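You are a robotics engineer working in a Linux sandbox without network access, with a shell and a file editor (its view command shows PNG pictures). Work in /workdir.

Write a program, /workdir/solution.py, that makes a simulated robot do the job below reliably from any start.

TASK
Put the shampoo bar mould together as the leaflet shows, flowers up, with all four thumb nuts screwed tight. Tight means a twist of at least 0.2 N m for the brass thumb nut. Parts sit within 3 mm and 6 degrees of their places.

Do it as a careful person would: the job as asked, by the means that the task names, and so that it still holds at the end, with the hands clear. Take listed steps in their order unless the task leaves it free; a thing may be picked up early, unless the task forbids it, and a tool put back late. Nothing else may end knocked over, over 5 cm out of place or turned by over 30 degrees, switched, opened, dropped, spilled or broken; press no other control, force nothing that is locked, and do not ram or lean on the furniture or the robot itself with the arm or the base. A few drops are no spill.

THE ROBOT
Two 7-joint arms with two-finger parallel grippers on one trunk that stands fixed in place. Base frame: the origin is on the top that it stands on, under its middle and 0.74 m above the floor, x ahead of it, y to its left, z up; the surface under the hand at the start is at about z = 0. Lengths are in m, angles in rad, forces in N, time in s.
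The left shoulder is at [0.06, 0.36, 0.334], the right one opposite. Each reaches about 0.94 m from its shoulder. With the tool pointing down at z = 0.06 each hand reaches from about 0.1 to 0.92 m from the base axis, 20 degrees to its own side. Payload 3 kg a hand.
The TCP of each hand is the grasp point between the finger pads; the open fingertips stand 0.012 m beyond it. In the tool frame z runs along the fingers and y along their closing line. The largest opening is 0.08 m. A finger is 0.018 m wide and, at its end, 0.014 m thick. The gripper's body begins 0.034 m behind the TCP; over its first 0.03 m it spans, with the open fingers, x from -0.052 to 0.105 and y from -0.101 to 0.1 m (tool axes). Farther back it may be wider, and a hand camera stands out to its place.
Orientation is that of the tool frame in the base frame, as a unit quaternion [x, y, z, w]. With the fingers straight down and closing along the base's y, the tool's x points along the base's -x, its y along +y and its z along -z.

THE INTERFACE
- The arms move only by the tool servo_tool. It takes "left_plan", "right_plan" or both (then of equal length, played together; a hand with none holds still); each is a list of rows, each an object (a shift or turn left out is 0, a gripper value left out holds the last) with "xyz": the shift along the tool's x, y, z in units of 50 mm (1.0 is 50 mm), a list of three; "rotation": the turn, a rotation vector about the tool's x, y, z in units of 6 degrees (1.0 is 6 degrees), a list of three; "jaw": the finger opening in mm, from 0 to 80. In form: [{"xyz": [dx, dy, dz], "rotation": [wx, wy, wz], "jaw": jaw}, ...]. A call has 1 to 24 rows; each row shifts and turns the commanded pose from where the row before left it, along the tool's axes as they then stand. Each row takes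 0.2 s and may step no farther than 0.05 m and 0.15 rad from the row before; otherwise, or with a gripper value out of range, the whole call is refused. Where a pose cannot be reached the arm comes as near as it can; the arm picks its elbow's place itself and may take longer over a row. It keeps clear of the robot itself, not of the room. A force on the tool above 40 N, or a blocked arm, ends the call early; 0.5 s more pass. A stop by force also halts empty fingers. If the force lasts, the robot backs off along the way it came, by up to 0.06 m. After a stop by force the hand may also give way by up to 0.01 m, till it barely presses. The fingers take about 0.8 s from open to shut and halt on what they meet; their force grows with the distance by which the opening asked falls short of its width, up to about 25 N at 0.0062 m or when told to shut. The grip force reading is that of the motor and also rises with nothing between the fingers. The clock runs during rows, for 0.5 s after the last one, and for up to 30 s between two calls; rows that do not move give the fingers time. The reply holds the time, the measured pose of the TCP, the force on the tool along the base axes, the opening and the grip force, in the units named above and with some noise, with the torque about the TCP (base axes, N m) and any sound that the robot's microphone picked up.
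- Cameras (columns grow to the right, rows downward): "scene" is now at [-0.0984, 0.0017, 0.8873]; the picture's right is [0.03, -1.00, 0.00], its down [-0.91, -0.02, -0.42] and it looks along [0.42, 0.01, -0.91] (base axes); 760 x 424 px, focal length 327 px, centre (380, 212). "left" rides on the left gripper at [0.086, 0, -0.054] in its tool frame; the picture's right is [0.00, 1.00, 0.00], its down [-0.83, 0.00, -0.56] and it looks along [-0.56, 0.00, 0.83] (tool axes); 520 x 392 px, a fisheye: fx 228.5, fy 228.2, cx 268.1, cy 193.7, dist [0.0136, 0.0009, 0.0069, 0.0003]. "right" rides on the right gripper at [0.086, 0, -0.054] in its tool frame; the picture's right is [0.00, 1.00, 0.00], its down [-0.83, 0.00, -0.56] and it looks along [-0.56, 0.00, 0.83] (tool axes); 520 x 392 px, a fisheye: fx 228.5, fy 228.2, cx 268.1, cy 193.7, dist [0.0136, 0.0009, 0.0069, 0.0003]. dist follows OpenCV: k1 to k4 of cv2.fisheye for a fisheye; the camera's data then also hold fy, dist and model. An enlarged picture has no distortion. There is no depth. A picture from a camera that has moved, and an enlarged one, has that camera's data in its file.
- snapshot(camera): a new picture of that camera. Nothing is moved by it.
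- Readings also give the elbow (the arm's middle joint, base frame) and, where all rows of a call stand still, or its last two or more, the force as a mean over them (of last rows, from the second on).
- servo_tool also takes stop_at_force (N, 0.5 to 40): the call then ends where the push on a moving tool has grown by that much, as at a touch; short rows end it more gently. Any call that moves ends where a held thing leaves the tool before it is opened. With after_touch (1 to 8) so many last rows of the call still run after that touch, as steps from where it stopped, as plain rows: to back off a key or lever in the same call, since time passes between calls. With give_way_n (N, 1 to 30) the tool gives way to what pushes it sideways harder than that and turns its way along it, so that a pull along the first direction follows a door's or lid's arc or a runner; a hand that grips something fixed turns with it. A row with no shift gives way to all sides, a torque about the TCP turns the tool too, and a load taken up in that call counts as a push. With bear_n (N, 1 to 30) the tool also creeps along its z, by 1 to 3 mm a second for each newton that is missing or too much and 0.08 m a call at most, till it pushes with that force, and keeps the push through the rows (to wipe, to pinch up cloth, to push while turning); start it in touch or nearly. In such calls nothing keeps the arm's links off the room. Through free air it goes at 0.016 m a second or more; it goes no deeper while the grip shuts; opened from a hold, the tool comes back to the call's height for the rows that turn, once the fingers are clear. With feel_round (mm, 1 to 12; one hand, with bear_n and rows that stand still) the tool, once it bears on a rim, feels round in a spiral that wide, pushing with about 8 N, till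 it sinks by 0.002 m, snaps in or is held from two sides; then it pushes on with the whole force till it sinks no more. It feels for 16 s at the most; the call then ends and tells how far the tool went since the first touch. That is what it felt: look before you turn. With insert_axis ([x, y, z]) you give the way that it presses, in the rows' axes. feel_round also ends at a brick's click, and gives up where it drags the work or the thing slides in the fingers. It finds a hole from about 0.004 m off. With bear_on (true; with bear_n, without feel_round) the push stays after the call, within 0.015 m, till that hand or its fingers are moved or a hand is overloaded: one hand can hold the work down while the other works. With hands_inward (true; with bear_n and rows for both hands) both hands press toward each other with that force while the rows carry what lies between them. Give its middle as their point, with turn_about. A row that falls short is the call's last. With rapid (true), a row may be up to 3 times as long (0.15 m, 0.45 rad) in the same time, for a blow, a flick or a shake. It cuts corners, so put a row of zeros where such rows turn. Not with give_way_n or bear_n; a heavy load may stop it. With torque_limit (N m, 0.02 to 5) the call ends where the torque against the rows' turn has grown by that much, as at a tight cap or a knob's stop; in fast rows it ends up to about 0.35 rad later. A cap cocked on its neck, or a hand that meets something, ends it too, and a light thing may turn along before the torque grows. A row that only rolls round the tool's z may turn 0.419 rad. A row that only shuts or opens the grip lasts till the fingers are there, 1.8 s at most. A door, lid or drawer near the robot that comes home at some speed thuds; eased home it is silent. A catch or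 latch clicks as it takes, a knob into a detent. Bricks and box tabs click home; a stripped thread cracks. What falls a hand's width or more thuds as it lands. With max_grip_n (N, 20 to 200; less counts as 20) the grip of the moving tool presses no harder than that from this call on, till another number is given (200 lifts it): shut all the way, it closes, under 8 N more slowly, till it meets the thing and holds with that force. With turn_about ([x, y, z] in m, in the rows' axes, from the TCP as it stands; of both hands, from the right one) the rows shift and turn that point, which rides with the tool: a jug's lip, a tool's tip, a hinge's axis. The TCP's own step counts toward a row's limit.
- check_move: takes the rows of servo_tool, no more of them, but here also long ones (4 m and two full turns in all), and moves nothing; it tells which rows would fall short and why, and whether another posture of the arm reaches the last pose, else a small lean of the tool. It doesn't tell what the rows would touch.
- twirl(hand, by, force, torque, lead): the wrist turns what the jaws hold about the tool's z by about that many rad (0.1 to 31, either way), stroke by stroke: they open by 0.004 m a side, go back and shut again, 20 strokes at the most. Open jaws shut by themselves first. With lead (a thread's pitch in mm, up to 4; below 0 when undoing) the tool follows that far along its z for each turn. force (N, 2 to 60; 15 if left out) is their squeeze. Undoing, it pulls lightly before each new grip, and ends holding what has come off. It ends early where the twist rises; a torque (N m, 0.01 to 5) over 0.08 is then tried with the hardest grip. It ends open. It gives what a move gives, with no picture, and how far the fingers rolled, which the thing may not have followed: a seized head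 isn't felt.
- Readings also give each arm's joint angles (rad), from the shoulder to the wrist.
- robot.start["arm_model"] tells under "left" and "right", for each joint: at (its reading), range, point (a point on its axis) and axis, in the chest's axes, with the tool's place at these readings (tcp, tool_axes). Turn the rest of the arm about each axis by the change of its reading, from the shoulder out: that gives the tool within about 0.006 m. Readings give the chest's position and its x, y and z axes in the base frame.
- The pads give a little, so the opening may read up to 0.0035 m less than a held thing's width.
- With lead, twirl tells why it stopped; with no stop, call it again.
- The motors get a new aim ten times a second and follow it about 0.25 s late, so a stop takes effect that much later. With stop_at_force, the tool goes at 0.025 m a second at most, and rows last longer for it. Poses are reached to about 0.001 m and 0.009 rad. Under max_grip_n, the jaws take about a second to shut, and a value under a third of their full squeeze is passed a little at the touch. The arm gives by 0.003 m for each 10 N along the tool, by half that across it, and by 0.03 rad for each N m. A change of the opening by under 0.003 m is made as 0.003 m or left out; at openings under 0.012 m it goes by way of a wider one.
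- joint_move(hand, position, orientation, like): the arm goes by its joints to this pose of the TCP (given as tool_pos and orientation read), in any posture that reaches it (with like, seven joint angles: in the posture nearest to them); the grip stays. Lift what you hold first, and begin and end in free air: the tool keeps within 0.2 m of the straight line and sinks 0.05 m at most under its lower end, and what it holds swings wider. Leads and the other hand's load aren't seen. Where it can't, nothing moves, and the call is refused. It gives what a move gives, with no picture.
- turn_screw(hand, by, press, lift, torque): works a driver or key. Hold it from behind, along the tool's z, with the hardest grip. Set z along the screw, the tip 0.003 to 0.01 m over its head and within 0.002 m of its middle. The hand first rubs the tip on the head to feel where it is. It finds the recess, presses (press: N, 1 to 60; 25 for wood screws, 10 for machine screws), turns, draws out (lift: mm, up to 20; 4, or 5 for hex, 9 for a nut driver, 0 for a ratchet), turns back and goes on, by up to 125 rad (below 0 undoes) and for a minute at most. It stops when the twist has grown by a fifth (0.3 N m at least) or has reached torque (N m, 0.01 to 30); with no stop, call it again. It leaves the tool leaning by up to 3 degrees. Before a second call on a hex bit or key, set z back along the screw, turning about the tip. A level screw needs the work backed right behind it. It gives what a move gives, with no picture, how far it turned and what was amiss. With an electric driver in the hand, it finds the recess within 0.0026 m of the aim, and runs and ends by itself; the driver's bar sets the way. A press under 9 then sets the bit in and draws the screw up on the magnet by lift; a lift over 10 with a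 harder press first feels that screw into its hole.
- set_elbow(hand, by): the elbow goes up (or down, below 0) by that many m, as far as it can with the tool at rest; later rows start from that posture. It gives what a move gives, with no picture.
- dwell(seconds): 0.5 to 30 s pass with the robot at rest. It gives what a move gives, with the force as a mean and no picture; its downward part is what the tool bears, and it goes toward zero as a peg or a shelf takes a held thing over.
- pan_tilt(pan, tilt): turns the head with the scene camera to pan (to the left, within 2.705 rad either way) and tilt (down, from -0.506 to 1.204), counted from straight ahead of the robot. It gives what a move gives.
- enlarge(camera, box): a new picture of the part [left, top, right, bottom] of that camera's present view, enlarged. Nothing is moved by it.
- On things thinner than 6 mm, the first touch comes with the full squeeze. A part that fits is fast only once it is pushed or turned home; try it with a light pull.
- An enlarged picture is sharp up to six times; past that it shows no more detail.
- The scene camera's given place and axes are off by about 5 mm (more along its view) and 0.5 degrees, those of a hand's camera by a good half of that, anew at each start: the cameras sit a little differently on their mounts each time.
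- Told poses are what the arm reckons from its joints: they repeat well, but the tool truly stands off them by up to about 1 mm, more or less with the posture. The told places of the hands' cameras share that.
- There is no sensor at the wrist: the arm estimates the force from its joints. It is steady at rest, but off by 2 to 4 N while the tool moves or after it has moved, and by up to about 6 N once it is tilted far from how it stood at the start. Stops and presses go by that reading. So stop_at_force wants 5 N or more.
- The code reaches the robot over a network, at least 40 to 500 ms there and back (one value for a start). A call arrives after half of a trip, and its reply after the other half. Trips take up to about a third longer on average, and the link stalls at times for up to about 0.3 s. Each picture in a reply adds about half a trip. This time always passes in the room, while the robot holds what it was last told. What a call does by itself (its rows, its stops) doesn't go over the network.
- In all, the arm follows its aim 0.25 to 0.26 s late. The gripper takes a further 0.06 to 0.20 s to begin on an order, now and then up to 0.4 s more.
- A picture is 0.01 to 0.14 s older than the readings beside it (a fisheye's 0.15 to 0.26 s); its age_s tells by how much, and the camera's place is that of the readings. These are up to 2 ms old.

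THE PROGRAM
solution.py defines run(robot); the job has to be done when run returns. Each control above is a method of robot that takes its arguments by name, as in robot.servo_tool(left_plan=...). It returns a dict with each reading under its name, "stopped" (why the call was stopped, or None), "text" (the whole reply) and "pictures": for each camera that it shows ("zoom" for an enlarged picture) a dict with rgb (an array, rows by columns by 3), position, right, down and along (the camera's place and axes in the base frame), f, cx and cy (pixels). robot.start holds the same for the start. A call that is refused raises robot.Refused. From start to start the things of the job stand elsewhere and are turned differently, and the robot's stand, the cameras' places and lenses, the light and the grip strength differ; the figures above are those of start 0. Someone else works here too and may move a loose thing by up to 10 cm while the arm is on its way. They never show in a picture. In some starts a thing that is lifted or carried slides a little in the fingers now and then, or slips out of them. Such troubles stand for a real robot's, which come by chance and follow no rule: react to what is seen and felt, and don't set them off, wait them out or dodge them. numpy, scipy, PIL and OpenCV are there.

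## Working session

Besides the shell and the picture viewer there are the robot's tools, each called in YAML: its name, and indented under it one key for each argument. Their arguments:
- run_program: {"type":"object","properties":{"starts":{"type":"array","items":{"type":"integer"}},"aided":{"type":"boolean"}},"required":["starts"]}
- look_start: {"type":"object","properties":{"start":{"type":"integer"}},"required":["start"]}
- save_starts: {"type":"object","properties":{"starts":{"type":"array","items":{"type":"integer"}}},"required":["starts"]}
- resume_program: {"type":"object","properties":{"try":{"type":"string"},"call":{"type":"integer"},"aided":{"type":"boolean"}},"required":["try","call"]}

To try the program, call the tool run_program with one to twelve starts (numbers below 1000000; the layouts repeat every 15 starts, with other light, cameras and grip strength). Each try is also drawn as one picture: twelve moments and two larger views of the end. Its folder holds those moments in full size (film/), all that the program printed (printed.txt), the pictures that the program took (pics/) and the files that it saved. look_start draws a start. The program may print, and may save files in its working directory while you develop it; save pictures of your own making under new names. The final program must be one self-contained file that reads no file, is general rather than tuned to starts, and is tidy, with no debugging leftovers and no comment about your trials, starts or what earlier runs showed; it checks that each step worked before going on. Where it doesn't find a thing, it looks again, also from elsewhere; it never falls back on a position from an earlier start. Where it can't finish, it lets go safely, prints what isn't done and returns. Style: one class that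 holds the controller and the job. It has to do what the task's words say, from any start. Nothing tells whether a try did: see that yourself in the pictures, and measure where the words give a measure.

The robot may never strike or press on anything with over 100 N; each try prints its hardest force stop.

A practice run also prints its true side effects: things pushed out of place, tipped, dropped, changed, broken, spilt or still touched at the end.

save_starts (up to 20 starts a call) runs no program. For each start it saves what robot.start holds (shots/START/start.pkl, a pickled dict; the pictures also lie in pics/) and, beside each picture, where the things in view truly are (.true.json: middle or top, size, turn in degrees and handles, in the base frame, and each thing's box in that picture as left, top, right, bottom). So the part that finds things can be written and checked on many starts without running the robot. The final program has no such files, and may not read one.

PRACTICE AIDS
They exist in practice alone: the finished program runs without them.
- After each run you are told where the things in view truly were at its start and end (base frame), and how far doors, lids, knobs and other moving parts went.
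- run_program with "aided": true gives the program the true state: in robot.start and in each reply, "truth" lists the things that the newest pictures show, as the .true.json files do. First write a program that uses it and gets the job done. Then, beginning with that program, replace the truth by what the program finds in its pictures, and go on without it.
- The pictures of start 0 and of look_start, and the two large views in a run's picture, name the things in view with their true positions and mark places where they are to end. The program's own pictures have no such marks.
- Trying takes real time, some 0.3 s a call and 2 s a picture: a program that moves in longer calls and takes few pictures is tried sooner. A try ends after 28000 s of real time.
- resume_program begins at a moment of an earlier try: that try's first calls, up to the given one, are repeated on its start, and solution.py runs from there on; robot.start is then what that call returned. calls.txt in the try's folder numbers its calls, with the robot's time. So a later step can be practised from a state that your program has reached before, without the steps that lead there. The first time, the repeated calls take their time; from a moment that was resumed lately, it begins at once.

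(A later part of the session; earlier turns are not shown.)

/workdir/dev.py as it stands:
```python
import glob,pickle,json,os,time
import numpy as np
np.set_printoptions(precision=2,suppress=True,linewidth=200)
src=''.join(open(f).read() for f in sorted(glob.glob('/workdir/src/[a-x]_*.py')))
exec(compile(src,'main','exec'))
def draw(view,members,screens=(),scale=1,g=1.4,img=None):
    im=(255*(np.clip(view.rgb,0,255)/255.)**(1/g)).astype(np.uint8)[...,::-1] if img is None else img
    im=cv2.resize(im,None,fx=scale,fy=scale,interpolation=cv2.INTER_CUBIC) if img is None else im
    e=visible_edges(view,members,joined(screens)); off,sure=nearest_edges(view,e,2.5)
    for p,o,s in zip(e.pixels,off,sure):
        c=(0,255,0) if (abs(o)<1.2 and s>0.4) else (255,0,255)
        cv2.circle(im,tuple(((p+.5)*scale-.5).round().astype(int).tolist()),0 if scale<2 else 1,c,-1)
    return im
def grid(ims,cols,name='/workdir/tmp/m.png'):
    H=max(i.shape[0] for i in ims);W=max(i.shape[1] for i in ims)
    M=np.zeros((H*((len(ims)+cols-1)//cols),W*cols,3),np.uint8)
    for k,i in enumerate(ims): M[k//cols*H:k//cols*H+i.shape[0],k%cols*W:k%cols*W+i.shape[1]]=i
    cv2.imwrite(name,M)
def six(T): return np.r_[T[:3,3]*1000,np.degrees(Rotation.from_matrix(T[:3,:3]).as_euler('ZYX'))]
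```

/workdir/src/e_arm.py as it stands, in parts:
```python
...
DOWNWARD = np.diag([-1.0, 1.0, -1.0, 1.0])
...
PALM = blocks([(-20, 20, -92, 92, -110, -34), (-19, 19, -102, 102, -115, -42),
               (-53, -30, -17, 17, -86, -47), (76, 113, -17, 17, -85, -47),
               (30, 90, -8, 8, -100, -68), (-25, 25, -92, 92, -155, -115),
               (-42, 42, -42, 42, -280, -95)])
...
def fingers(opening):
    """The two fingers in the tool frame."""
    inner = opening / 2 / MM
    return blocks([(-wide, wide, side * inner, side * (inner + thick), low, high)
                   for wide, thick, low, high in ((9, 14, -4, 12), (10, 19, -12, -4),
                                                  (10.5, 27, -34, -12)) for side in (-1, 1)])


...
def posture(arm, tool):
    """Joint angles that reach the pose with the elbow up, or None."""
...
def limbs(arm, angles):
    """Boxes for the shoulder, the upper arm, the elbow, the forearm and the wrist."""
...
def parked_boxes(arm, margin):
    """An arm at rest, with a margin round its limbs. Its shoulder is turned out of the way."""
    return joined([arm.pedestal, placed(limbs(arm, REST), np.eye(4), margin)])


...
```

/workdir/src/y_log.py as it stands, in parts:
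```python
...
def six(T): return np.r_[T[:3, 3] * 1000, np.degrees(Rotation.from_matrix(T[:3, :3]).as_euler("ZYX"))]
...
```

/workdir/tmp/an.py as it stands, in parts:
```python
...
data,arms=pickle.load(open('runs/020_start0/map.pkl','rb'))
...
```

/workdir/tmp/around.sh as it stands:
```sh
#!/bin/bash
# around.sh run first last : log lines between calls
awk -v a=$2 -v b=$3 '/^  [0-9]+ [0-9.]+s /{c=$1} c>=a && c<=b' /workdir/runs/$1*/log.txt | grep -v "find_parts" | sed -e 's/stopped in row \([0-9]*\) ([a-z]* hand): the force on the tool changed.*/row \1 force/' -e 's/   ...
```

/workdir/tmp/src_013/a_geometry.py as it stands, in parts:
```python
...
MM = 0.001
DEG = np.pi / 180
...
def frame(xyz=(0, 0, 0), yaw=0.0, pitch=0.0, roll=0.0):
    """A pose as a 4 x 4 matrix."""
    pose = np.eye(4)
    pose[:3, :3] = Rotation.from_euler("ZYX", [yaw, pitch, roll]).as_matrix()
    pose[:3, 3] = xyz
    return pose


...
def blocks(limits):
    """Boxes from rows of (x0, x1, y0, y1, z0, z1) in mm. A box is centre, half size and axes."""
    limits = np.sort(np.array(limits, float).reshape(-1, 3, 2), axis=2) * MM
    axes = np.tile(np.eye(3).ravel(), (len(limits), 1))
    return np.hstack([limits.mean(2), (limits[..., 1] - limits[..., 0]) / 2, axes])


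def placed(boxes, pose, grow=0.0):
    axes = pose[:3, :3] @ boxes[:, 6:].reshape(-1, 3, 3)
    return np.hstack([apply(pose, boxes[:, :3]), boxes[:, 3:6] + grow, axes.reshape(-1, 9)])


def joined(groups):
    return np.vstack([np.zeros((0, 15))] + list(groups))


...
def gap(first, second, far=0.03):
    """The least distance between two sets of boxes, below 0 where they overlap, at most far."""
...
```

```bash
cd /workdir; for s in 136 138 139; do echo == $s; grep "^##\|torque_limit\|twirl" runs/019_start$s/log.txt | sed -e 's/  */ /g' -e 's/stopped in row/row/' | cut -c1-210 | head -64; done | head -130
```

```text
== 136
## before t 758 nut [0.349, 0.219, 0.094] -137.0 [0.087, 0.101] bar 0 [0.074, 0.087] base [97.0]
 508 764.1s servo l [ 349.5 218.8 101.1 -142.6 0.1 0. ] w 24.1 F [-0.3 0.3 0. ] T [0.11, 0.06, -0.09] {'torque_limit': 0.24} 
## free t 769 nut [0.349, 0.219, 0.094] -10.0 [0.087, 0.101] bar 0 [0.074, 0.087] base [96.0]
 513 773.9s servo l [349.5 218.7 101.7 -48.9 -0.1 0. ] w 24.8 F [ 1.3 -0.5 -0.3] T [0.01, 0.17, -0.18] {'torque_limit': 0.24} STOP row 9 (left hand): the torque grew by the amount asked; the commanded pose is n
## met t 778 nut [0.349, 0.219, 0.093] -128.0 [0.086, 0.1] bar 0 [0.074, 0.088] base [96.0]
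 518 780.3s servo l [349.4 218.7 101. 46.3 0.2 -0.1] w 24.5 F [-1.3 -1.1 0.1] T [0.03, -0.14, 0.01] {'torque_limit': 0.24} STOP row 2 (left hand): the torque grew by the amount asked; the commanded pose is now 
## met t 784 nut [0.349, 0.219, 0.093] -132.0 [0.086, 0.1] bar 0 [0.074, 0.088] base [96.0]
## before t 801 nut [0.198, 0.202, 0.094] -136.0 [0.087, 0.102] bar 0 [0.074, 0.088] base [96.0]
 535 809.1s servo r [198.3 201.5 101.6 49.8 0. -0.1] w 25.2 F [ 0.2 0. -2.4] T [-0.04, 0.15, -0.01] {'torque_limit': 0.24} 
## free t 815 nut [0.198, 0.202, 0.094] -14.0 [0.087, 0.101] bar 0 [0.074, 0.087] base [97.0]
 540 821.0s servo r [197.9 201.1 102.3 50.2 -0.1 -0. ] w 24.1 F [-0.3 -1.4 1.3] T [0.02, 0.04, 0.12] {'torque_limit': 0.24} 
## free t 826 nut [0.198, 0.202, 0.093] 123.0 [0.086, 0.1] bar 0 [0.074, 0.086] base [97.0]
 545 828.3s servo r [ 197.3 200.9 102.6 -130.5 0.2 0.1] w 24.1 F [-0.2 0. 0.2] T [-0.01, -0.02, 0.11] {'torque_limit': 0.24} STOP row 3 (right hand): the torque grew by the amount asked; the commanded pose is n
## met t 832 nut [0.198, 0.202, 0.093] 123.0 [0.086, 0.1] bar 0 [0.074, 0.086] base [97.0]
 550 834.3s servo r [ 198.4 201.8 102.7 -132.5 0.3 0.1] w 24.1 F [0.5 0.9 1.5] T [-0.16, 0.06, -0.07] {'torque_limit': 0.24} STOP row 3 (right hand): the torque grew by the amount asked; the commanded pose is n
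## met t 838 nut [0.198, 0.202, 0.093] 123.0 [0.086, 0.1] bar 0 [0.074, 0.086] base [97.0]
 557 849.6s twirl r [197.3 200.7 101.6 34.9 -0. 0.1] w 38.1 F [-0.5 -0.8 -0.8] T [0.0, 0.22, -0.06] {'by': 1.5, 'force': 25, 'torque': 0.5, 'lead': 1} 
## twirled t 850 nut [0.198, 0.202, 0.093] 123.0 [0.086, 0.1] bar 0 [0.074, 0.086] base [97.0]
## before t 1019 nut [0.372, 0.021, 0.095] 91.0 [0.088, 0.102] bar 0 [0.074, 0.087] base [97.0]
 644 1025.1s servo l [ 371.4 20.7 101. -164.1 -0. 0.1] w 24.8 F [-2.9 -4.1 -2. ] T [0.03, 0.0, -0.1] {'torque_limit': 0.24} 
## free t 1030 nut [0.372, 0.021, 0.094] -145.0 [0.087, 0.101] bar 0 [0.074, 0.087] base [97.0]
 649 1036.9s servo l [ 371.9 20.6 101.2 -164.3 0. 0. ] w 24.5 F [-3.2 0.3 -2. ] T [-0.11, -0.15, 0.02] {'torque_limit': 0.24} 
## free t 1042 nut [0.372, 0.021, 0.094] -23.0 [0.087, 0.101] bar 0 [0.074, 0.087] base [97.0]
 654 1046.7s servo l [372.5 20.3 101.3 -79.2 0.1 0.1] w 24.5 F [-0.6 -0.2 -1.9] T [-0.07, -0.09, 0.0] {'torque_limit': 0.24} STOP row 11 (left hand): the torque grew by the amount asked; the commanded pose is n
## met t 1051 nut [0.372, 0.021, 0.093] -156.0 [0.086, 0.1] bar 1 [0.074, 0.088] base [97.0]
 659 1053.4s servo l [372.3 20.8 101.8 23.1 -0.2 0.1] w 24.1 F [-2. -0.5 -1.2] T [0.11, -0.12, -0.15] {'torque_limit': 0.24} STOP row 2 (left hand): the torque grew by the amount asked; the commanded pose is no
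## met t 1057 nut [0.372, 0.021, 0.093] -160.0 [0.086, 0.1] bar 1 [0.074, 0.088] base [97.0]
## before t 1068 nut [0.221, 0.003, 0.095] -147.0 [0.088, 0.102] bar 1 [0.074, 0.088] base [97.0]
 675 1072.7s servo l [220.9 3.1 102.1 177.7 -0.1 0. ] w 24.8 F [-2.7 -1.5 -1.4] T [-0.04, -0.01, 0.05] {'torque_limit': 0.24} 
## free t 1078 nut [0.222, 0.003, 0.095] -23.0 [0.088, 0.102] bar 0 [0.074, 0.088] base [97.0]
 680 1083.1s servo l [ 221.8 3. 101.7 -131.4 -0. 0.1] w 24.1 F [ 0.9 1.2 -1.5] T [-0.17, 0.07, 0.04] {'torque_limit': 0.24} STOP row 13 (left hand): the torque grew by the amount asked; the commanded pose is no
## met t 1088 nut [0.222, 0.003, 0.094] 149.0 [0.087, 0.101] bar 0 [0.074, 0.087] base [97.0]
 685 1090.4s servo l [221.1 3.5 103.1 -13. -0.5 -0.2] w 24.1 F [ 1.2 -0.9 0.1] T [0.12, 0.14, -0.03] {'torque_limit': 0.24} STOP row 3 (left hand): the torque grew by the amount asked; the commanded pose is now
## met t 1094 nut [0.222, 0.003, 0.094] 82.0 [0.087, 0.101] bar 0 [0.074, 0.087] base [97.0]
== 138
## before t 762 nut [0.262, 0.268, 0.095] -179.0 [0.088, 0.102] bar 0 [0.074, 0.087] base [-48.0]
 453 768.2s servo r [261.5 267.8 101.8 45.6 0. 0. ] w 25.1 F [-4.2 -1.9 0.8] T [-0.07, -0.09, 0.22] {'torque_limit': 0.24} 
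## free t 773 nut [0.263, 0.268, 0.094] -56.0 [0.087, 0.101] bar 0 [0.074, 0.087] base [-48.0]
 458 781.4s servo r [262.5 268.2 102.5 45.3 -0. 0.1] w 24.1 F [-0.9 0.2 0.3] T [0.15, 0.01, -0.01] {'torque_limit': 0.24} 
## free t 787 nut [0.262, 0.268, 0.093] 69.0 [0.086, 0.1] bar 0 [0.074, 0.087] base [-48.0]
 463 790.4s servo r [ 262.1 268.3 101.9 -150.5 0. -0.1] w 24.4 F [0. 0.4 1.1] T [0.12, -0.07, 0.11] {'torque_limit': 0.24} STOP row 4 (right hand): the torque grew by the amount asked; the commanded pose is now
## met t 794 nut [0.262, 0.268, 0.093] 13.0 [0.086, 0.1] bar 1 [0.074, 0.088] base [-48.0]
 468 796.8s servo r [ 261.8 268.1 102. -131. -0. 0.1] w 24.1 F [0.8 0.1 1.9] T [0.05, -0.06, 0.14] {'torque_limit': 0.24} STOP row 2 (right hand): the torque grew by the amount asked; the commanded pose is now 
## met t 800 nut [0.262, 0.268, 0.093] 7.0 [0.086, 0.1] bar 1 [0.074, 0.088] base [-48.0]
## before t 817 nut [0.149, 0.167, 0.095] 94.0 [0.088, 0.102] bar 1 [0.074, 0.088] base [-48.0]
 485 823.9s servo r [148.9 166.9 102.6 53.9 0. 0. ] w 24.1 F [-0.2 1.5 1.7] T [-0.34, 0.23, 0.05] {'torque_limit': 0.24} 
## free t 829 nut [0.149, 0.167, 0.094] -138.0 [0.087, 0.101] bar 0 [0.074, 0.087] base [-48.0]
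 490 834.7s servo r [149.2 166.1 101.6 136.4 0. -0.3] w 25.1 F [ 0.7 -0.5 2.4] T [0.16, 0.09, 0.13] {'torque_limit': 0.24} STOP row 10 (right hand): the torque grew by the amount asked; the commanded pose is no
## met t 839 nut [0.149, 0.167, 0.094] 69.0 [0.087, 0.101] bar 0 [0.074, 0.087] base [-48.0]
 495 842.6s servo r [ 149.2 167.1 101.8 -149. -0.2 0.2] w 24.1 F [0.4 1. 0.9] T [-0.22, 0.27, 0.16] {'torque_limit': 0.24} STOP row 4 (right hand): the torque grew by the amount asked; the commanded pose is now
## met t 846 nut [0.149, 0.167, 0.094] -11.0 [0.086, 0.101] bar 0 [0.074, 0.087] base [-48.0]
 502 857.9s twirl r [148.8 166.9 101.5 39.3 0.3 0.2] w 39.3 F [-0.4 0.3 1.5] T [-0.17, -0.06, 0.13] {'by': 1.5, 'force': 25, 'torque': 0.5, 'lead': 1} 
## twirled t 858 nut [0.149, 0.167, 0.093] -50.0 [0.086, 0.1] bar 0 [0.074, 0.086] base [-48.0]
## before t 1047 nut [0.397, 0.119, 0.095] -147.0 [0.088, 0.102] bar 0 [0.074, 0.087] base [-48.0]
 590 1052.6s servo l [ 396.2 118.9 100.6 -152.3 -0.1 -0. ] w 24.1 F [-1.8 -3.4 0.7] T [-0.13, -0.2, -0.07] {'torque_limit': 0.24} 
## free t 1058 nut [0.397, 0.119, 0.094] -17.0 [0.087, 0.101] bar 0 [0.074, 0.087] base [-48.0]
 595 1063.8s servo l [ 396.8 119.4 100.9 -152.3 -0.1 -0. ] w 25.1 F [-3.5 0.3 -0.1] T [-0.21, -0.32, -0.15] {'torque_limit': 0.24} 
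## free t 1069 nut [0.397, 0.119, 0.093] 108.0 [0.086, 0.1] bar 0 [0.074, 0.087] base [-48.0]
 600 1073.1s servo l [397.3 119.3 102.2 -17.9 0.4 -0.2] w 24.1 F [-0.5 0.8 0.4] T [-0.19, 0.02, -0.15] {'torque_limit': 0.24} STOP row 6 (left hand): the torque grew by the amount asked; the commanded pose is n
## met t 1077 nut [0.397, 0.119, 0.093] 33.0 [0.086, 0.1] bar 1 [0.074, 0.088] base [-48.0]
 605 1079.8s servo l [397.3 119.6 101.9 31.9 0. 0.3] w 24.1 F [-0.6 -0.4 1.5] T [0.13, 0.09, -0.15] {'torque_limit': 0.24} STOP row 2 (left hand): the torque grew by the amount asked; the commanded pose is now 
## met t 1083 nut [0.397, 0.119, 0.093] 31.0 [0.086, 0.1] bar 1 [0.074, 0.088] base [-48.0]
## before t 1096 nut [0.284, 0.017, 0.095] -145.0 [0.088, 0.102] bar 1 [0.074, 0.088] base [-48.0]
 621 1101.7s servo l [ 284.1 17.4 102.1 -173.1 -0. 0.2] w 25.1 F [-0.3 0.8 -0.1] T [-0.02, -0.17, -0.03] {'torque_limit': 0.24} 
## free t 1107 nut [0.284, 0.017, 0.094] -23.0 [0.087, 0.101] bar 0 [0.074, 0.087] base [-48.0]
 626 1114.2s servo l [ 284.8 17.3 101.1 -173.3 -0.2 -0.2] w 24.1 F [-3.3 -0.8 -1. ] T [-0.15, -0.27, -0.15] {'torque_limit': 0.24} 
## free t 1119 nut [0.285, 0.017, 0.094] 102.0 [0.087, 0.101] bar 0 [0.074, 0.087] base [-48.0]
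 631 1122.5s servo l [285.1 17.1 101.9 -10.6 0.2 0.2] w 25.1 F [-1. 1.9 2.1] T [-0.23, 0.02, -0.24] {'torque_limit': 0.24} STOP row 3 (left hand): the torque grew by the amount asked; the commanded pose is now 
## met t 1126 nut [0.285, 0.017, 0.093] 77.0 [0.086, 0.1] bar 0 [0.074, 0.086] base [-48.0]
 636 1129.4s servo l [285.7 17. 102.4 3.6 -0.3 -0. ] w 24.1 F [ 0.6 -1.6 -0.8] T [-0.05, 0.06, 0.03] {'torque_limit': 0.24} STOP row 3 (left hand): the torque grew by the amount asked; the commanded pose is now
## met t 1133 nut [0.285, 0.017, 0.093] 77.0 [0.086, 0.1] bar 0 [0.074, 0.086] base [-48.0]
== 139
## before t 710 nut [0.25, 0.197, 0.094] -139.0 [0.087, 0.101] bar 0 [0.075, 0.087] base [164.0]
 448 715.3s servo r [249.3 196.4 101.2 44.3 -0.3 0. ] w 25.1 F [-0.2 3.7 0.6] T [-0.01, 0.03, -0.08] {'torque_limit': 0.24} 
## free t 720 nut [0.248, 0.196, 0.094] -16.0 [0.087, 0.101] bar 0 [0.075, 0.087] base [164.0]
 453 724.9s servo r [249.3 195.2 101.3 155.2 0. 0. ] w 24.3 F [ 0.2 -1. 1.4] T [0.16, -0.03, 0.11] {'torque_limit': 0.24} STOP row 8 (right hand): the torque grew by the amount asked; the commanded pose is now 
## met t 729 nut [0.249, 0.196, 0.093] -137.0 [0.086, 0.1] bar 1 [0.074, 0.088] base [164.0]
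 458 731.8s servo r [ 249.3 195.9 101.2 -140.7 -0.1 -0.1] w 23.9 F [-0.9 1.2 0.6] T [-0.04, -0.05, -0.15] {'torque_limit': 0.24} STOP row 3 (right hand): the torque grew by the amount asked; the commanded pose 
## met t 735 nut [0.249, 0.196, 0.093] -151.0 [0.086, 0.1] bar 1 [0.074, 0.088] base [164.0]
## before t 760 nut [0.207, 0.049, 0.094] 11.0 [0.087, 0.101] bar 0 [0.074, 0.087] base [164.0]
 478 764.1s servo r [206.8 49.2 100.9 159.4 0.1 -0. ] w 23.9 F [-0.1 0.3 1. ] T [0.06, 0.06, -0.1] {'torque_limit': 0.24} STOP row 7 (right hand): the torque grew by the amount asked; the commanded pose is now 
## met t 768 nut [0.207, 0.049, 0.093] -101.0 [0.086, 0.1] bar 0 [0.074, 0.086] base [164.0]
 483 770.8s servo r [ 205.8 49.2 101.6 -143.4 -0.2 0.3] w 23.9 F [-0.6 -0.6 0.1] T [0.02, 0.12, 0.2] {'torque_limit': 0.24} STOP row 3 (right hand): the torque grew by the amount asked; the commanded pose is no
## met t 774 nut [0.206, 0.05, 0.093] -153.0 [0.086, 0.1] bar 0 [0.074, 0.086] base [164.0]
 490 787.0s twirl r [206.6 50. 101.1 29.1 0. -0.1] w 40.3 F [-0.6 -0.4 0.6] T [0.14, -0.12, -0.07] {'by': 1.5, 'force': 25, 'torque': 0.5, 'lead': 1} 
## twirled t 787 nut [0.206, 0.05, 0.093] -161.0 [0.086, 0.1] bar 0 [0.074, 0.086] base [164.0]
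## before t 1033 nut [0.441, 0.139, 0.095] 150.0 [0.088, 0.102] bar 0 [0.074, 0.086] base [164.0]
 620 1039.0s servo r [440.3 138.7 102.2 26.3 0.2 0.1] w 24.3 F [-0.7 -1.2 0.4] T [0.12, -0.06, -0.04] {'torque_limit': 0.24} 
## free t 1045 nut [0.441, 0.139, 0.094] -86.0 [0.087, 0.101] bar 0 [0.074, 0.086] base [164.0]
 625 1050.7s servo r [441. 138.9 100.8 26. 0. 0. ] w 25.1 F [-0.2 -0.8 1.7] T [0.07, 0.09, 0.0] {'torque_limit': 0.24} 
## free t 1056 nut [0.441, 0.139, 0.094] 37.0 [0.087, 0.101] bar 0 [0.074, 0.086] base [163.0]
 630 1063.2s servo r [440.7 139.3 102. 59.5 -0.1 0.2] w 23.9 F [1.1 0.7 0.9] T [-0.02, 0.04, 0.2] {'torque_limit': 0.24} STOP row 15 (right hand): the torque grew by the amount asked; the commanded pose is now 
## met t 1068 nut [0.44, 0.139, 0.093] -164.0 [0.086, 0.1] bar 1 [0.074, 0.088] base [164.0]
 635 1070.6s servo r [ 440.4 138.9 102.5 -166.3 -0.3 -0. ] w 24.3 F [0.7 2.4 0.2] T [-0.05, 0.09, -0.26] {'torque_limit': 0.24} STOP row 3 (right hand): the torque grew by the amount asked; the commanded pose i
## met t 1074 nut [0.44, 0.139, 0.093] -166.0 [0.086, 0.1] bar 1 [0.074, 0.088] base [164.0]
## before t 1086 nut [0.397, -0.007, 0.095] -157.0 [0.088, 0.102] bar 1 [0.074, 0.088] base [164.0]
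 651 1093.7s servo r [397. -7.5 101. 19.8 0.1 0. ] w 24.3 F [ 4. -2.6 1.4] T [0.19, 0.24, -0.03] {'torque_limit': 0.24} 
## free t 1099 nut [0.396, -0.008, 0.094] -29.0 [0.087, 0.101] bar 0 [0.074, 0.087] base [163.0]
 656 1104.5s servo r [395.2 -8. 102. 20. -0.2 -0. ] w 25.1 F [-2.1 -2.6 3.1] T [-0.2, -0.02, 0.01] {'torque_limit': 0.24} 
## free t 1110 nut [0.396, -0.008, 0.093] 96.0 [0.086, 0.1] bar 0 [0.074, 0.086] base [163.0]
 661 1112.6s servo r [ 396.8 -7.6 102.1 -176. -0. 0.3] w 23.9 F [-0.6 -2. 1.6] T [0.24, 0.0, -0.07] {'torque_limit': 0.24} STOP row 3 (right hand): the torque grew by the amount asked; the commanded pose is now
## met t 1116 nut [0.396, -0.008, 0.093] 54.0 [0.086, 0.1] bar 0 [0.074, 0.086] base [163.0]
 666 1118.9s servo r [ 396.9 -7.3 101.6 -164. -0.4 0.1] w 24.3 F [ 1.7 -1.4 0.5] T [-0.02, 0.13, -0.07] {'torque_limit': 0.24} STOP row 3 (right hand): the torque grew by the amount asked; the commanded pose is
## met t 1122 nut [0.396, -0.007, 0.093] 54.0 [0.086, 0.1] bar 0 [0.074, 0.086] base [163.0]
```

```bash
cd /workdir; W=260 tmp/around.sh 019_start141 426 480 | grep -v "fit#\|^ thumb"
```

```text
 426 616.2s servo r [209. 218.9 206.4 61.6 -0.4 -0.1] w 40.0 F [-0.7 1.1 -2. ] T [0.02, -0.12, 0.01] 
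 427 621.2s joint r [ 211. 219.4 209.8 -120.7 -0.1 0.1] w 40.0 F [-0.4 0.3 0. ] T [0.02, -0.14, -0.02] {'unlike': [-0.1, 0.0, 0.1, -0.0, -0.04, 0.0, 0.03]} 
 428 622.4s servo r [ 210.8 219.4 135.8 -120.7 -0.1 0.1] w 34.0 F [-1.1 1.2 0.3] T [-0.03, -0.17, 0.06] 
 proud 5.9
 430 626.2s servo r [ 208.9 220.4 101.6 -120.5 0. 0. ] w 34.0 F [-1. -0.6 -1.3] T [0.09, -0.15, 0.07] {saf: 10} 
 proud 5.7
 432 628.7s servo r [ 208.7 220.4 101.6 -120.5 0.1 0.1] w 34.0 F [-1.8 0.1 -1.2] T [0.02, -0.41, 0.07] {saf: 10} 
 433 630.8s servo r [ 207.2 220.6 101.3 -138.2 0.1 0. ] w 24.0 F [-5. 3.2 2.3] T [0.1, -0.37, -0.02] 
 | right hand out of reach, approached as far as the arm can: row 3 (row 3: the arm would meet the robot's body; short by 0.0 m and 0.105 rad)
 434 632.0s servo r [ 207.3 220.6 101.3 -138.2 0.1 -0.1] w 24.0 F [-3.6 -0.3 4.8] T [0.04, -0.41, -0.02] 
 | right hand out of reach, approached as far as the arm can: row 3 (row 3: the arm would meet the robot's body; short by 0.0 m and 0.419 rad)
 435 636.4s servo r [185.5 220.3 97.2 1.3 0.5 -0.5] w 24.3 F [-0.7 0.8 -1.5] T [-0.12, -0.21, 0.12] STOP stopped in row 12 (right hand): the force on the tool passed its limit at 51 N (the readings are from after th
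 436 637.4s servo r [185.7 220.8 97.8 1.6 0.5 -0.6] w 34.0 F [-1.1 1.6 -1.2] T [-0.13, -0.32, -0.04] 
MISHAP the hand was held up at a thumb nut [([0.175, 0.072, 0.095], 32.0, 0), ([0.246, -0.12, 0.015], -90.0, 0), ([0.154, -0.183, 0.007], -39.0, 0), ([0.21, 0.22, 0.099], 99.0, 0)]
 437 638.8s servo r [185.5 220.8 210.4 1.5 0.5 -0.6] w 34.0 F [-1.4 1.7 -0.8] T [-0.2, -0.2, -0.09] 
 438 643.4s joint r [ 533.9 -387.3 598.1 2.3 4.4 8.9] w 34.0 F [-1.9 1.5 0.1] T [-0.14, -0.16, -0.08] 
SURVEY missing []
 444 650.5s joint r [ 188. 220.2 209.7 -118.3 0.4 0.1] w 34.0 F [-0.4 -0.8 0.4] T [0.12, -0.13, -0.01] 
 445 651.8s servo r [ 188.2 220.3 134.8 -118.5 -0.1 0.1] w 34.0 F [-0.4 0.7 0.1] T [-0.03, -0.23, 0.03] 
 proud 4.9
 447 654.0s servo r [ 188.3 220.6 116.6 -118.5 0. 0. ] w 34.0 F [-0.7 0.4 0.1] T [0.02, -0.16, 0.13] {saf: 10} 
 | right hand out of reach, approached as far as the arm can: row 5 (row 5: the arm would meet the robot's body; short by 0.005 m and 0.0 rad)
MISHAP the hand was held up on its way [([0.161, 0.071, 0.092], 35.0, 1), ([0.246, -0.12, 0.015], -90.0, 0), ([0.154, -0.183, 0.007], -39.0, 0), ([0.189, 0.22, 0.097], -143.0, 1)]
 448 655.2s servo r [ 188.9 220.3 209.3 -118.5 -0.1 0.1] w 34.0 F [-0.3 0.4 -0.4] T [0.02, -0.08, 0.0] 
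 449 659.9s joint r [ 533.2 -386.8 598.1 2.4 4.6 8.8] w 34.0 F [-0.1 0.6 1.7] T [-0.05, -0.07, -0.04] 
SURVEY missing []
 455 666.4s joint r [ 188.6 220.6 209.9 -142.2 0.1 0.1] w 34.0 F [-0.2 0.4 -1.1] T [0.03, -0.18, 0.06] 
 456 667.6s servo r [ 188.2 220.8 134.7 -142.2 -0.1 0.2] w 34.0 F [-1.3 0.4 0.7] T [0.07, -0.16, 0.01] 
 proud 5.0
 458 669.8s servo r [ 189. 220.9 117.4 -142.2 -0. 0.1] w 34.0 F [-1.2 0.2 -0.4] T [0.08, -0.3, 0.09] {saf: 10} 
 | right hand out of reach, approached as far as the arm can: row 5 (row 5: the arm would meet the robot's body; short by 0.005 m and 0.0 rad)
MISHAP the hand was held up on its way [([0.161, 0.071, 0.092], 35.0, 1), ([0.246, -0.12, 0.015], -90.0, 0), ([0.154, -0.183, 0.007], -39.0, 0), ([0.189, 0.22, 0.097], -143.0, 1)]
 459 671.0s servo r [ 189.1 220.1 209.4 -142.3 0.1 0.1] w 34.0 F [-1.3 1.9 0.7] T [-0.18, -0.23, 0.0] 
 460 675.1s joint r [ 534.2 -387.4 598.4 2.5 4.5 8.9] w 34.0 F [-0.2 1.2 1.1] T [-0.04, -0.17, 0.04] 
SURVEY missing []
 466 681.2s joint r [ 188. 220.8 209.3 -166. -0. 0.2] w 34.0 F [-0.4 -0.7 0.8] T [0.22, -0.18, 0.13] 
 467 682.4s servo r [ 189.3 220.6 134.9 -166.1 -0.1 0.2] w 34.0 F [0. 1.1 0.3] T [0.0, -0.11, 0.12] 
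 proud 5.7
 469 687.1s servo r [ 190. 220.9 103.2 -166.1 -0.1 -0. ] w 34.0 F [-1.1 1.9 1. ] T [-0.17, -0.16, -0.01] {saf: 10} 
 proud 4.9
 471 688.3s servo r [ 189.7 220.8 103.1 -166.1 -0.1 -0. ] w 34.0 F [-1.1 1.9 1. ] T [-0.19, -0.17, -0.02] {saf: 10} 
 472 691.2s servo r [187.6 220.6 102.8 73.3 -0.3 -0.2] w 24.8 F [-2.7 -0.2 2. ] T [0.08, -0.15, 0.14] 
 | right hand out of reach, approached as far as the arm can: row 8 (row 8: the arm would meet the robot's body; short by 0.0 m and 0.384 rad)
 473 692.4s servo r [187.7 220.7 102.8 73.2 -0.3 -0.2] w 24.8 F [-2.5 -1.5 4.1] T [0.07, -0.16, 0.12] 
 | right hand out of reach, approached as far as the arm can: row 3 (row 3: the arm would meet the robot's body; short by 0.0 m and 0.419 rad)
 474 693.6s servo r [187.8 220.7 102.8 73.2 -0.3 -0.2] w 24.8 F [-2.3 -1.3 4. ] T [0.09, -0.16, 0.11] 
 | right hand out of reach, approached as far as the arm can: row 3 (row 3: the arm would meet the robot's body; short by 0.0 m and 0.419 rad)
 475 694.8s servo r [187.8 220.7 102.8 73.2 -0.3 -0.2] w 24.8 F [-2.2 -1.3 4. ] T [0.09, -0.16, 0.11] 
 | right hand out of reach, approached as far as the arm can: row 3 (row 3: the arm would meet the robot's body; short by 0.0 m and 0.419 rad)
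 proud 4.6
 477 696.0s servo r [188.5 220.1 102.8 73. -0.3 -0.1] w 24.8 F [-6.5 3.3 6.4] T [0.08, -0.36, 0.16] {saf: 10} 
MISHAP the hand was held up on its way [([0.161, 0.075, 0.092], 34.0, 1), ([0.246, -0.12, 0.015], -90.0, 0), ([0.154, -0.183, 0.007], -39.0, 0), ([0.191, 0.224, 0.096], 97.0, 1)]
 478 697.2s servo r [191.6 218.3 206.9 72.9 0. 0.3] w 24.0 F [ 0.3 1.8 -8.5] T [0.06, 0.04, 0.01] 
 479 703.0s joint r [ 534.1 -386.7 598. 2.4 4.3 8.5] w 23.8 F [ -1.5 2.3 -12.8] T [-0.18, -0.12, -0.1] 
RECOVERY FAILED the base isn't seen
RECOVERY FAILED the base isn't seen
DONE screw thumb nut fitted 13 call 489 t 703 real 1126 s
DONE clear_away fitted 13 call 489 t 703 real 0 s
```

```bash
cd /workdir; for r in "019_start144 246 264" "019_start136 226 232" "019_start136 272 288"; do echo "== $r"; W=200 tmp/around.sh $r | grep -v "measure_base"; done; grep -h "out of reach" runs/*/log.txt | grep -v "robot's body" | cut -c1-220 | head
```

```text
== 019_start144 246 264
 246 417.1s servo r [ 454.3 -205. 210.2 -0. 0.2 -0.3] w 4.0 F [-0.9 0. 1.6] T [-0.05, -0.25, -0.19] 
 247 420.2s joint r [289.4 142. 210.3 90.6 0.1 -0.1] w 4.0 F [-1.6 -0.2 1. ] T [0.06, -0.44, 0.02] 
 fit#241 v80 measure_held short divider [290.5 114.8 181.3 90.7 0.3 0.1] d [ 0.2 -0.7 0. -0.2 0.2 -0.1] sup 0.89 sure 0.90 n 87 truth-est [-0.5 0.1 0.2] yaw 0.3 tilt 0
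 fit#242 v80 measure_held short divider [290.5 111.8 181.7 90.7 -0.2 0.1] d [ 3.1 -0.7 -0.4 -0.2 -0.3 -0.1] sup 0.87 sure 0.79 n 90 truth-est [-0.5 3.2 -0.2] yaw 0.3 tilt 0
 249 423.5s servo r [287.9 142.7 109.8 90.6 0.1 -0.1] w 4.0 F [-1.5 -0.1 0.4] T [-0.13, -0.26, -0.04] 
 fit#244 v81 measure_held short divider [288.9 115.6 81.2 90.7 0.3 0.1] d [ 0.1 -0.7 -0.4 -0.2 0.2 -0.1] sup 0.96 sure 0.96 n 86 truth-est [-1. 0.3 -0.7] yaw 0.3 tilt 0
 fit#245 v81 measure_held short divider [289. 117.1 84.1 90.7 -2.2 0.1] d [-1.4 -0.8 -3.2 -0.3 -2.3 -0.1] sup 0.94 sure 0.95 n 88 truth-est [-1. -0.4 -3.6] yaw 0.3 tilt 0
 251 425.3s servo r [288.6 141.8 106.3 90.6 0.1 -0.1] w 4.0 F [-0.4 0.4 1.6] T [-0.21, -0.1, -0.04] 
 252 428.3s servo r [288. 142.6 66.6 90.6 0.1 -0.1] w 4.0 F [-1.4 -0.1 3. ] T [-0.02, -0.21, 0.13] {saf: 9} STOP row 9 force
 fit#247 v82 measure_held short divider [289.1 115.6 37.9 90.7 0.1 0.1] d [-0. -0.7 -0.2 -0.2 0.1 -0.1] sup 0.98 sure 0.98 n 82 truth-est [-0.1 0.4 0.6] yaw 0.3 tilt 0
 fit#248 v82 measure_held short divider [289.1 115.4 38.4 90.7 0.6 0.1] d [ 0.2 -0.7 -0.7 -0.2 0.5 -0.1] sup 0.96 sure 0.92 n 82 truth-est [-0.1 0.4 0.1] yaw 0.3 tilt 0
 254 430.3s servo r [288. 142.6 66.6 90.6 0.1 -0.1] w 18.1 F [-1.3 -0.2 2.7] T [-0.04, -0.23, 0.13] 
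 255 432.0s servo r [288.1 141.7 126.8 90.6 0.1 -0.1] w 18.1 F [-1.5 -1.7 2.8] T [0.32, -0.18, -0.09] 
 fit#250 v83 measure_seated short divider [289.4 114.8 40.7 90.6 0.7 -0.2] d [ 0. 0. 2. -0.6 -0.3 -0.2] sup 0.97 sure 0.92 n 121 truth-est [-0.4 1. -2.2] yaw 0.4 tilt 0
 proud 3.5
 257 434.0s servo r [288.1 141.7 126.5 90.6 0.1 -0.1] w 0.0 F [-1.4 -1.7 2.8] T [0.32, -0.19, -0.09] 
 258 437.1s servo r [288.9 142.9 85.2 90.6 0.1 -0.1] w 0.0 F [-1. -0.1 3.4] T [-0.03, -0.22, 0.05] {saf: 10} STOP row 12 force
 259 438.8s servo r [288.5 142. 126.4 90.6 0.1 -0.1] w 18.1 F [-1.1 1.1 1.6] T [-0.23, -0.24, -0.1] 
 fit#252 v84 measure_seated short divider [289.5 114.9 39.7 90.8 0.6 -0.1] d [ 0.1 -0. 1.4 -0.6 -0.2 -0.1] sup 0.97 sure 0.95 n 121 truth-est [-0.5 0.9 -1.2] yaw 0.2 tilt 0
 proud 2.8
 261 441.0s servo r [288.6 142. 126.3 90.6 0.1 -0.1] w 0.0 F [-1.2 1.1 1.6] T [-0.23, -0.24, -0.1] 
 262 444.3s servo r [288.6 142.2 85.2 90.6 0.1 -0.1] w 0.0 F [ 0.2 -2. 3.9] T [-0.07, -0.09, 0.0] {saf: 20} STOP row 12 force
 263 445.9s servo r [288.2 141.7 126.6 90.6 0. -0.2] w 18.1 F [ 0.1 -0.2 0.8] T [-0.11, -0.11, -0.14] 
 fit#254 v85 measure_seated short divider [289.4 114.8 40.4 90.9 0.8 0.1] d [-0. -0.1 1.7 -0.7 -0.1 0. ] sup 0.98 sure 0.96 n 120 truth-est [-0.4 0.9 -1.9] yaw 0.1 tilt 0
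 proud 3.3
MISHAP the short divider doesn't sit in its place [([0.289, 0.116, 0.056], 91.0, 0), ([0.428, -0.252, 0.026], 0.0, 0)]
== 019_start136 226 232
 227 307.7s servo r [284.1 111. 210.8 96.5 0.2 -0.3] w 18.2 F [-1.5 -0.7 0.8] T [-0.07, 0.03, -0.05] 
 228 309.9s joint r [ 455.1 -206.6 210.1 -0.1 0.1 -0.5] w 18.2 F [-0.2 -1.4 0.9] T [0.29, 0.0, 0.01] 
 229 311.4s servo r [ 454.6 -206.5 97.4 -0.1 0.1 -0.5] w 26.2 F [-0.3 -0.7 0. ] T [-0.15, 0.07, 0.01] 
 fit#222 v78 measure_loose short divider [ 427.7 -205.3 8.2 -0.2 0.1 0.4] d [ 0.4 1.3 -0. 0.4 0.1 0. ] sup 0.96 sure 0.96 n 151 truth-est [0.3 0.5 0.3] yaw 0.2 tilt 0
 fit#223 v78 measure_loose clamp bar [ 307.8 -150.9 8.2 90.2 0. -0. ] d [-0. -0.2 -0. -0. 0. -0. ] sup 0.93 sure 0.06 n 2 truth-est [ 0.2 0.9 -0.2] yaw -0.2 tilt 0
 fit#224 v78 measure_loose short divider [ 427.7 -252.7 8.1 -0.2 -0. -0.2] d [ 0.2 1.1 -0.1 -0.2 -0. 0. ] sup 0.83 sure 0.82 n 158 truth-est [0.3 0.6 0.4] yaw 0.2 tilt 0
 231 313.3s servo r [ 455.3 -206.1 62.3 0. 0.2 0.5] w 18.2 F [-1.4 -1.7 -0.5] T [-0.03, -0.27, -0.03] 
 fit#225 v79 measure_loose short divider [ 427.9 -209.4 8.2 -0.2 0. 0. ] d [ 0.2 -4. -0. 0. 0. 0. ] sup 0.46 sure 0.25 n 120 truth-est [0.1 4.5 0.3] yaw 0.2 tilt 0
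 fit#226 v79 measure_loose short divider [ 426.9 -209.4 8.2 -0.1 0. 0. ] d [-1.1 -0. 0. 0. -0. 0. ] sup 0.43 sure 0.25 n 121 truth-est [1.1 4.4 0.3] yaw 0.1 tilt 0
MISHAP the short divider isn't where it was [([0.428, -0.205, 0.026], 0.0, 0), ([0.428, -0.252, 0.026], 0.0, 0)]
== 019_start136 272 288
 273 372.4s servo r [ 260.2 82.7 109. -173.5 -0.2 -0.1] w 3.8 F [-0.4 0.1 -0.9] T [-0.1, 0.11, -0.07] 
 fit#269 v93 measure_held short divider [287. 86.1 80. 6.6 0.3 0.3] d [ 0.1 -0.3 -0.1 0. -0. -0.1] sup 0.85 sure 0.77 n 62 truth-est [-0.1 -0.1 0.5] yaw 0.4 tilt 0
 fit#270 v93 measure_held short divider [286.6 86. 79.4 6.4 1.4 0.3] d [-0.2 -0.2 0.5 0.1 -1.2 0.1] sup 0.82 sure 0.75 n 59 truth-est [-0.1 0. 1.1] yaw 0.6 tilt 0
 275 373.7s servo r [ 261.2 81.6 106.9 -173.6 -0.2 -0. ] w 3.8 F [-0.8 0.1 0.9] T [-0.25, 0.0, -0.06] 
 276 376.4s servo r [ 260.8 81.3 66.8 -173.7 0.1 -0.1] w 3.8 F [1.7 0.7 5.9] T [-0.3, 0.31, 0.03] {saf: 9} 
 fit#272 v94 measure_held short divider [287.8 84.6 37.7 6.3 0. 0.2] d [ 0.2 -0.2 0.1 -0.1 -0.1 -0. ] sup 0.91 sure 0.90 n 48 truth-est [0.1 0.5 0.8] yaw -0.3 tilt 0
 fit#273 v94 measure_held short divider [287.6 84.4 37.1 6.2 1. 0.2] d [-0.1 -0. 0.8 -0.1 -1.1 0.1] sup 0.94 sure 0.95 n 53 truth-est [0.1 0.6 1.4] yaw -0.2 tilt 0
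 278 377.9s servo r [ 260.9 81.3 65.1 -173.7 0.1 -0.1] w 17.8 F [ 0.4 -0.1 1.3] T [-0.19, 0.11, -0.06] 
 279 379.3s servo r [ 260.7 81.4 124.9 -173.7 0.1 -0.1] w 17.8 F [-1.9 0. 0.4] T [-0.17, -0.03, -0.05] 
 fit#275 v95 measure_seated short divider [287.4 84.7 42.4 6.1 0.2 -0.4] d [-0. 0.1 3.9 -0.3 0.1 -0.3] sup 0.94 sure 0.92 n 186 truth-est [ 0.5 0.2 -3.9] yaw -0.1 tilt 0
 proud 4.8
 281 380.8s servo r [ 260.9 81.5 125.7 -173.7 0.1 -0.1] w 0.0 F [-2. -0.2 0.5] T [-0.11, 0.04, 0.03] 
 282 383.6s servo r [ 260.7 81.9 84.9 -173.7 0.1 -0.1] w 0.0 F [ 1.2 -1.9 0.3] T [0.11, 0.24, 0.09] {saf: 10} STOP row 11 force
 283 385.1s servo r [ 260.3 81.3 125.3 -173.7 0.1 -0.1] w 17.8 F [ 0.1 -1. -1.9] T [0.03, 0.23, -0.09] 
 fit#277 v96 measure_seated short divider [287.4 85. 41.5 6.1 0.2 -0.3] d [ 0. 0.2 3.1 -0.3 0.1 -0.2] sup 0.95 sure 0.93 n 185 truth-est [ 0.5 -0.1 -3. ] yaw -0.1 tilt 0
 proud 4.1
 285 386.6s servo r [ 260.3 81.3 125.2 -173.7 0.1 -0.1] w 0.0 F [-0.1 -1. -1.8] T [0.04, 0.21, -0.09] 
 286 389.5s servo r [ 260.6 82.1 84.9 -173.7 0.1 -0.1] w 0.0 F [ 0.3 -2.8 2.2] T [0.38, 0.1, -0.01] {saf: 20} STOP row 11 force
 287 391.0s servo r [ 260.8 81.4 124.9 -173.7 0.1 -0.1] w 17.8 F [-1.2 -0.5 0.7] T [-0.22, -0.02, 0.01] 
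 fit#279 v97 measure_seated short divider [287.4 85.3 42. 6.1 0.2 -0. ] d [-0.1 0.3 3.4 -0. 0.2 -0.3] sup 0.95 sure 0.93 n 184 truth-est [ 0.5 -0.3 -3.5] yaw -0.1 tilt 0
 proud 4.4
MISHAP the short divider doesn't sit in its place [([0.282, 0.139, 0.056], 6.0, 0), ([0.288, 0.085, 0.056], 6.0, 0)]
```

```bash
cd /workdir; export PYTHONPATH=$PYTHONPATH:.:tmp; cat > tmp/an2.py <<'E'
from an import *
c=arms['right'].points[1]*[1,1,0]
def cyl(R,H): return placed(joined(placed(blocks([(-R,R,-R*.268,R*.268,0,H)]),frame(yaw=t*DEG)) for t in range(0,180,30)),frame(c))
for R,H,m in [(100,200,.02),(104,200,.03),(108,200,.03),(108,180,.03),(108,160,.03),(112,180,.03),(112,200,.035)]:
    body=joined([cyl(R,H),parked_boxes(arms['right'],m)]); out={'robot':[],'other':[]}
    for n,why,P,d in B:
        if n!='other': continue
        a=posture(arm,P)
        g=gap(joined([placed(fingers(40*MM),P),placed(PALM,P,1.5*MM)]+([limbs(arm,a)] if a is not None else [])),body,0.1)/MM
        out[why].append(g)
    print(R,H,m,{k:np.percentile(v,[0,10,50,90,97,100]).round(0) for k,v in out.items()})
body=joined([cyl(108,180),parked_boxes(arms['right'],.03)])
for n,why,P,d in B:
    if n!='other': continue
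    a=posture(arm,P)
    g=gap(joined([placed(fingers(40*MM),P),placed(PALM,P,1.5*MM)]+([limbs(arm,a)] if a is not None else [])),body,0.1)/MM
    if g>1 or g<-30: print(why,six(P@DOWNWARD).round(0),round(g),a is not None)
E
python tmp/an2.py
```

```text
100 200 0.02 {'robot': array([-25., -18.,  -4.,   1.,   3.,  12.]), 'other': array([-36., -30., -15.,  -4.,   2.,   5.])}
104 200 0.03 {'robot': array([-34., -21.,  -8.,  -3.,  -1.,   8.]), 'other': array([-48., -41., -26., -14.,  -6.,  -3.])}
108 200 0.03 {'robot': array([-34., -25., -12.,  -7.,  -5.,   4.]), 'other': array([-48., -41., -26., -14.,  -7.,  -5.])}
108 180 0.03 {'robot': array([-34., -24., -11.,  -7.,  -5.,   4.]), 'other': array([-48., -41., -24., -10.,  -6.,  -5.])}
108 160 0.03 {'robot': array([-34., -22., -11.,  -7.,  -5.,   4.]), 'other': array([-48., -41., -24., -10.,  -6.,  -5.])}
112 180 0.03 {'robot': array([-37., -28., -15., -11.,  -9.,  -0.]), 'other': array([-48., -41., -24., -12.,  -8.,  -5.])}
112 200 0.035 {'robot': array([-42., -29., -16., -11.,  -9.,  -0.]), 'other': array([-55., -47., -31., -17., -12., -10.])}
other [ 283. -309.  100. -132.   20.    0.] -34 True
other [ 206. -328.  160. -133.    0.    0.] -37 True
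other [ 190. -235.  160. -159.   20.    0.] -34 True
other [  57. -202.  210.  167.  -40.    0.] -38 True
other [   4. -151.  210.  168.    0.    0.] -45 True
other [  43. -192.  160. -179.    0.    0.] -45 True
other [ 220. -368.   22.  148.    0.    0.] -33 True
other [ 194. -175.  100. -162.   40.    0.] -44 True
other [  86. -227.  160.  128.   20.    0.] -35 True
robot [  36. -168.   50.  147.    0.    0.] 4 True
other [ 265. -414.  210.  -95.  -40.    0.] -42 True
other [ 240. -315.  160.  -71.    0.    0.] -30 True
other [   6. -163.   50.  -59.   20.    0.] -44 True
other [  67. -214.  210.  -84.    0.    0.] -40 True
other [ 158. -113.  100. -117.   40.    0.] -37 True
robot [ 185. -364.  160. -155.  -20.    0.] -34 True
other [ 120. -180.   50. -109.   20.    0.] -43 True
other [  93. -232.  160.  -59.    0.    0.] -47 True
other [ 245. -299.  210.   -5.  -20.   -0.] -33 True
other [  45. -180.  210.  -21.   40.   -0.] -35 True
robot [ 223. -251.   22.  -10.  -20.   -0.] -33 True
other [ 111. -246.  210.   -1.   40.    0.] -30 True
other [ 277. -333.  210.   23.    0.    0.] -31 True
other [ 259. -344.  210.   -6.  -20.   -0.] -48 True
other [  14. -157.  100.  -35.   40.    0.] -30 True
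robot [ 289. -381.   22.  -38.  -40.   -0.] -31 True
```

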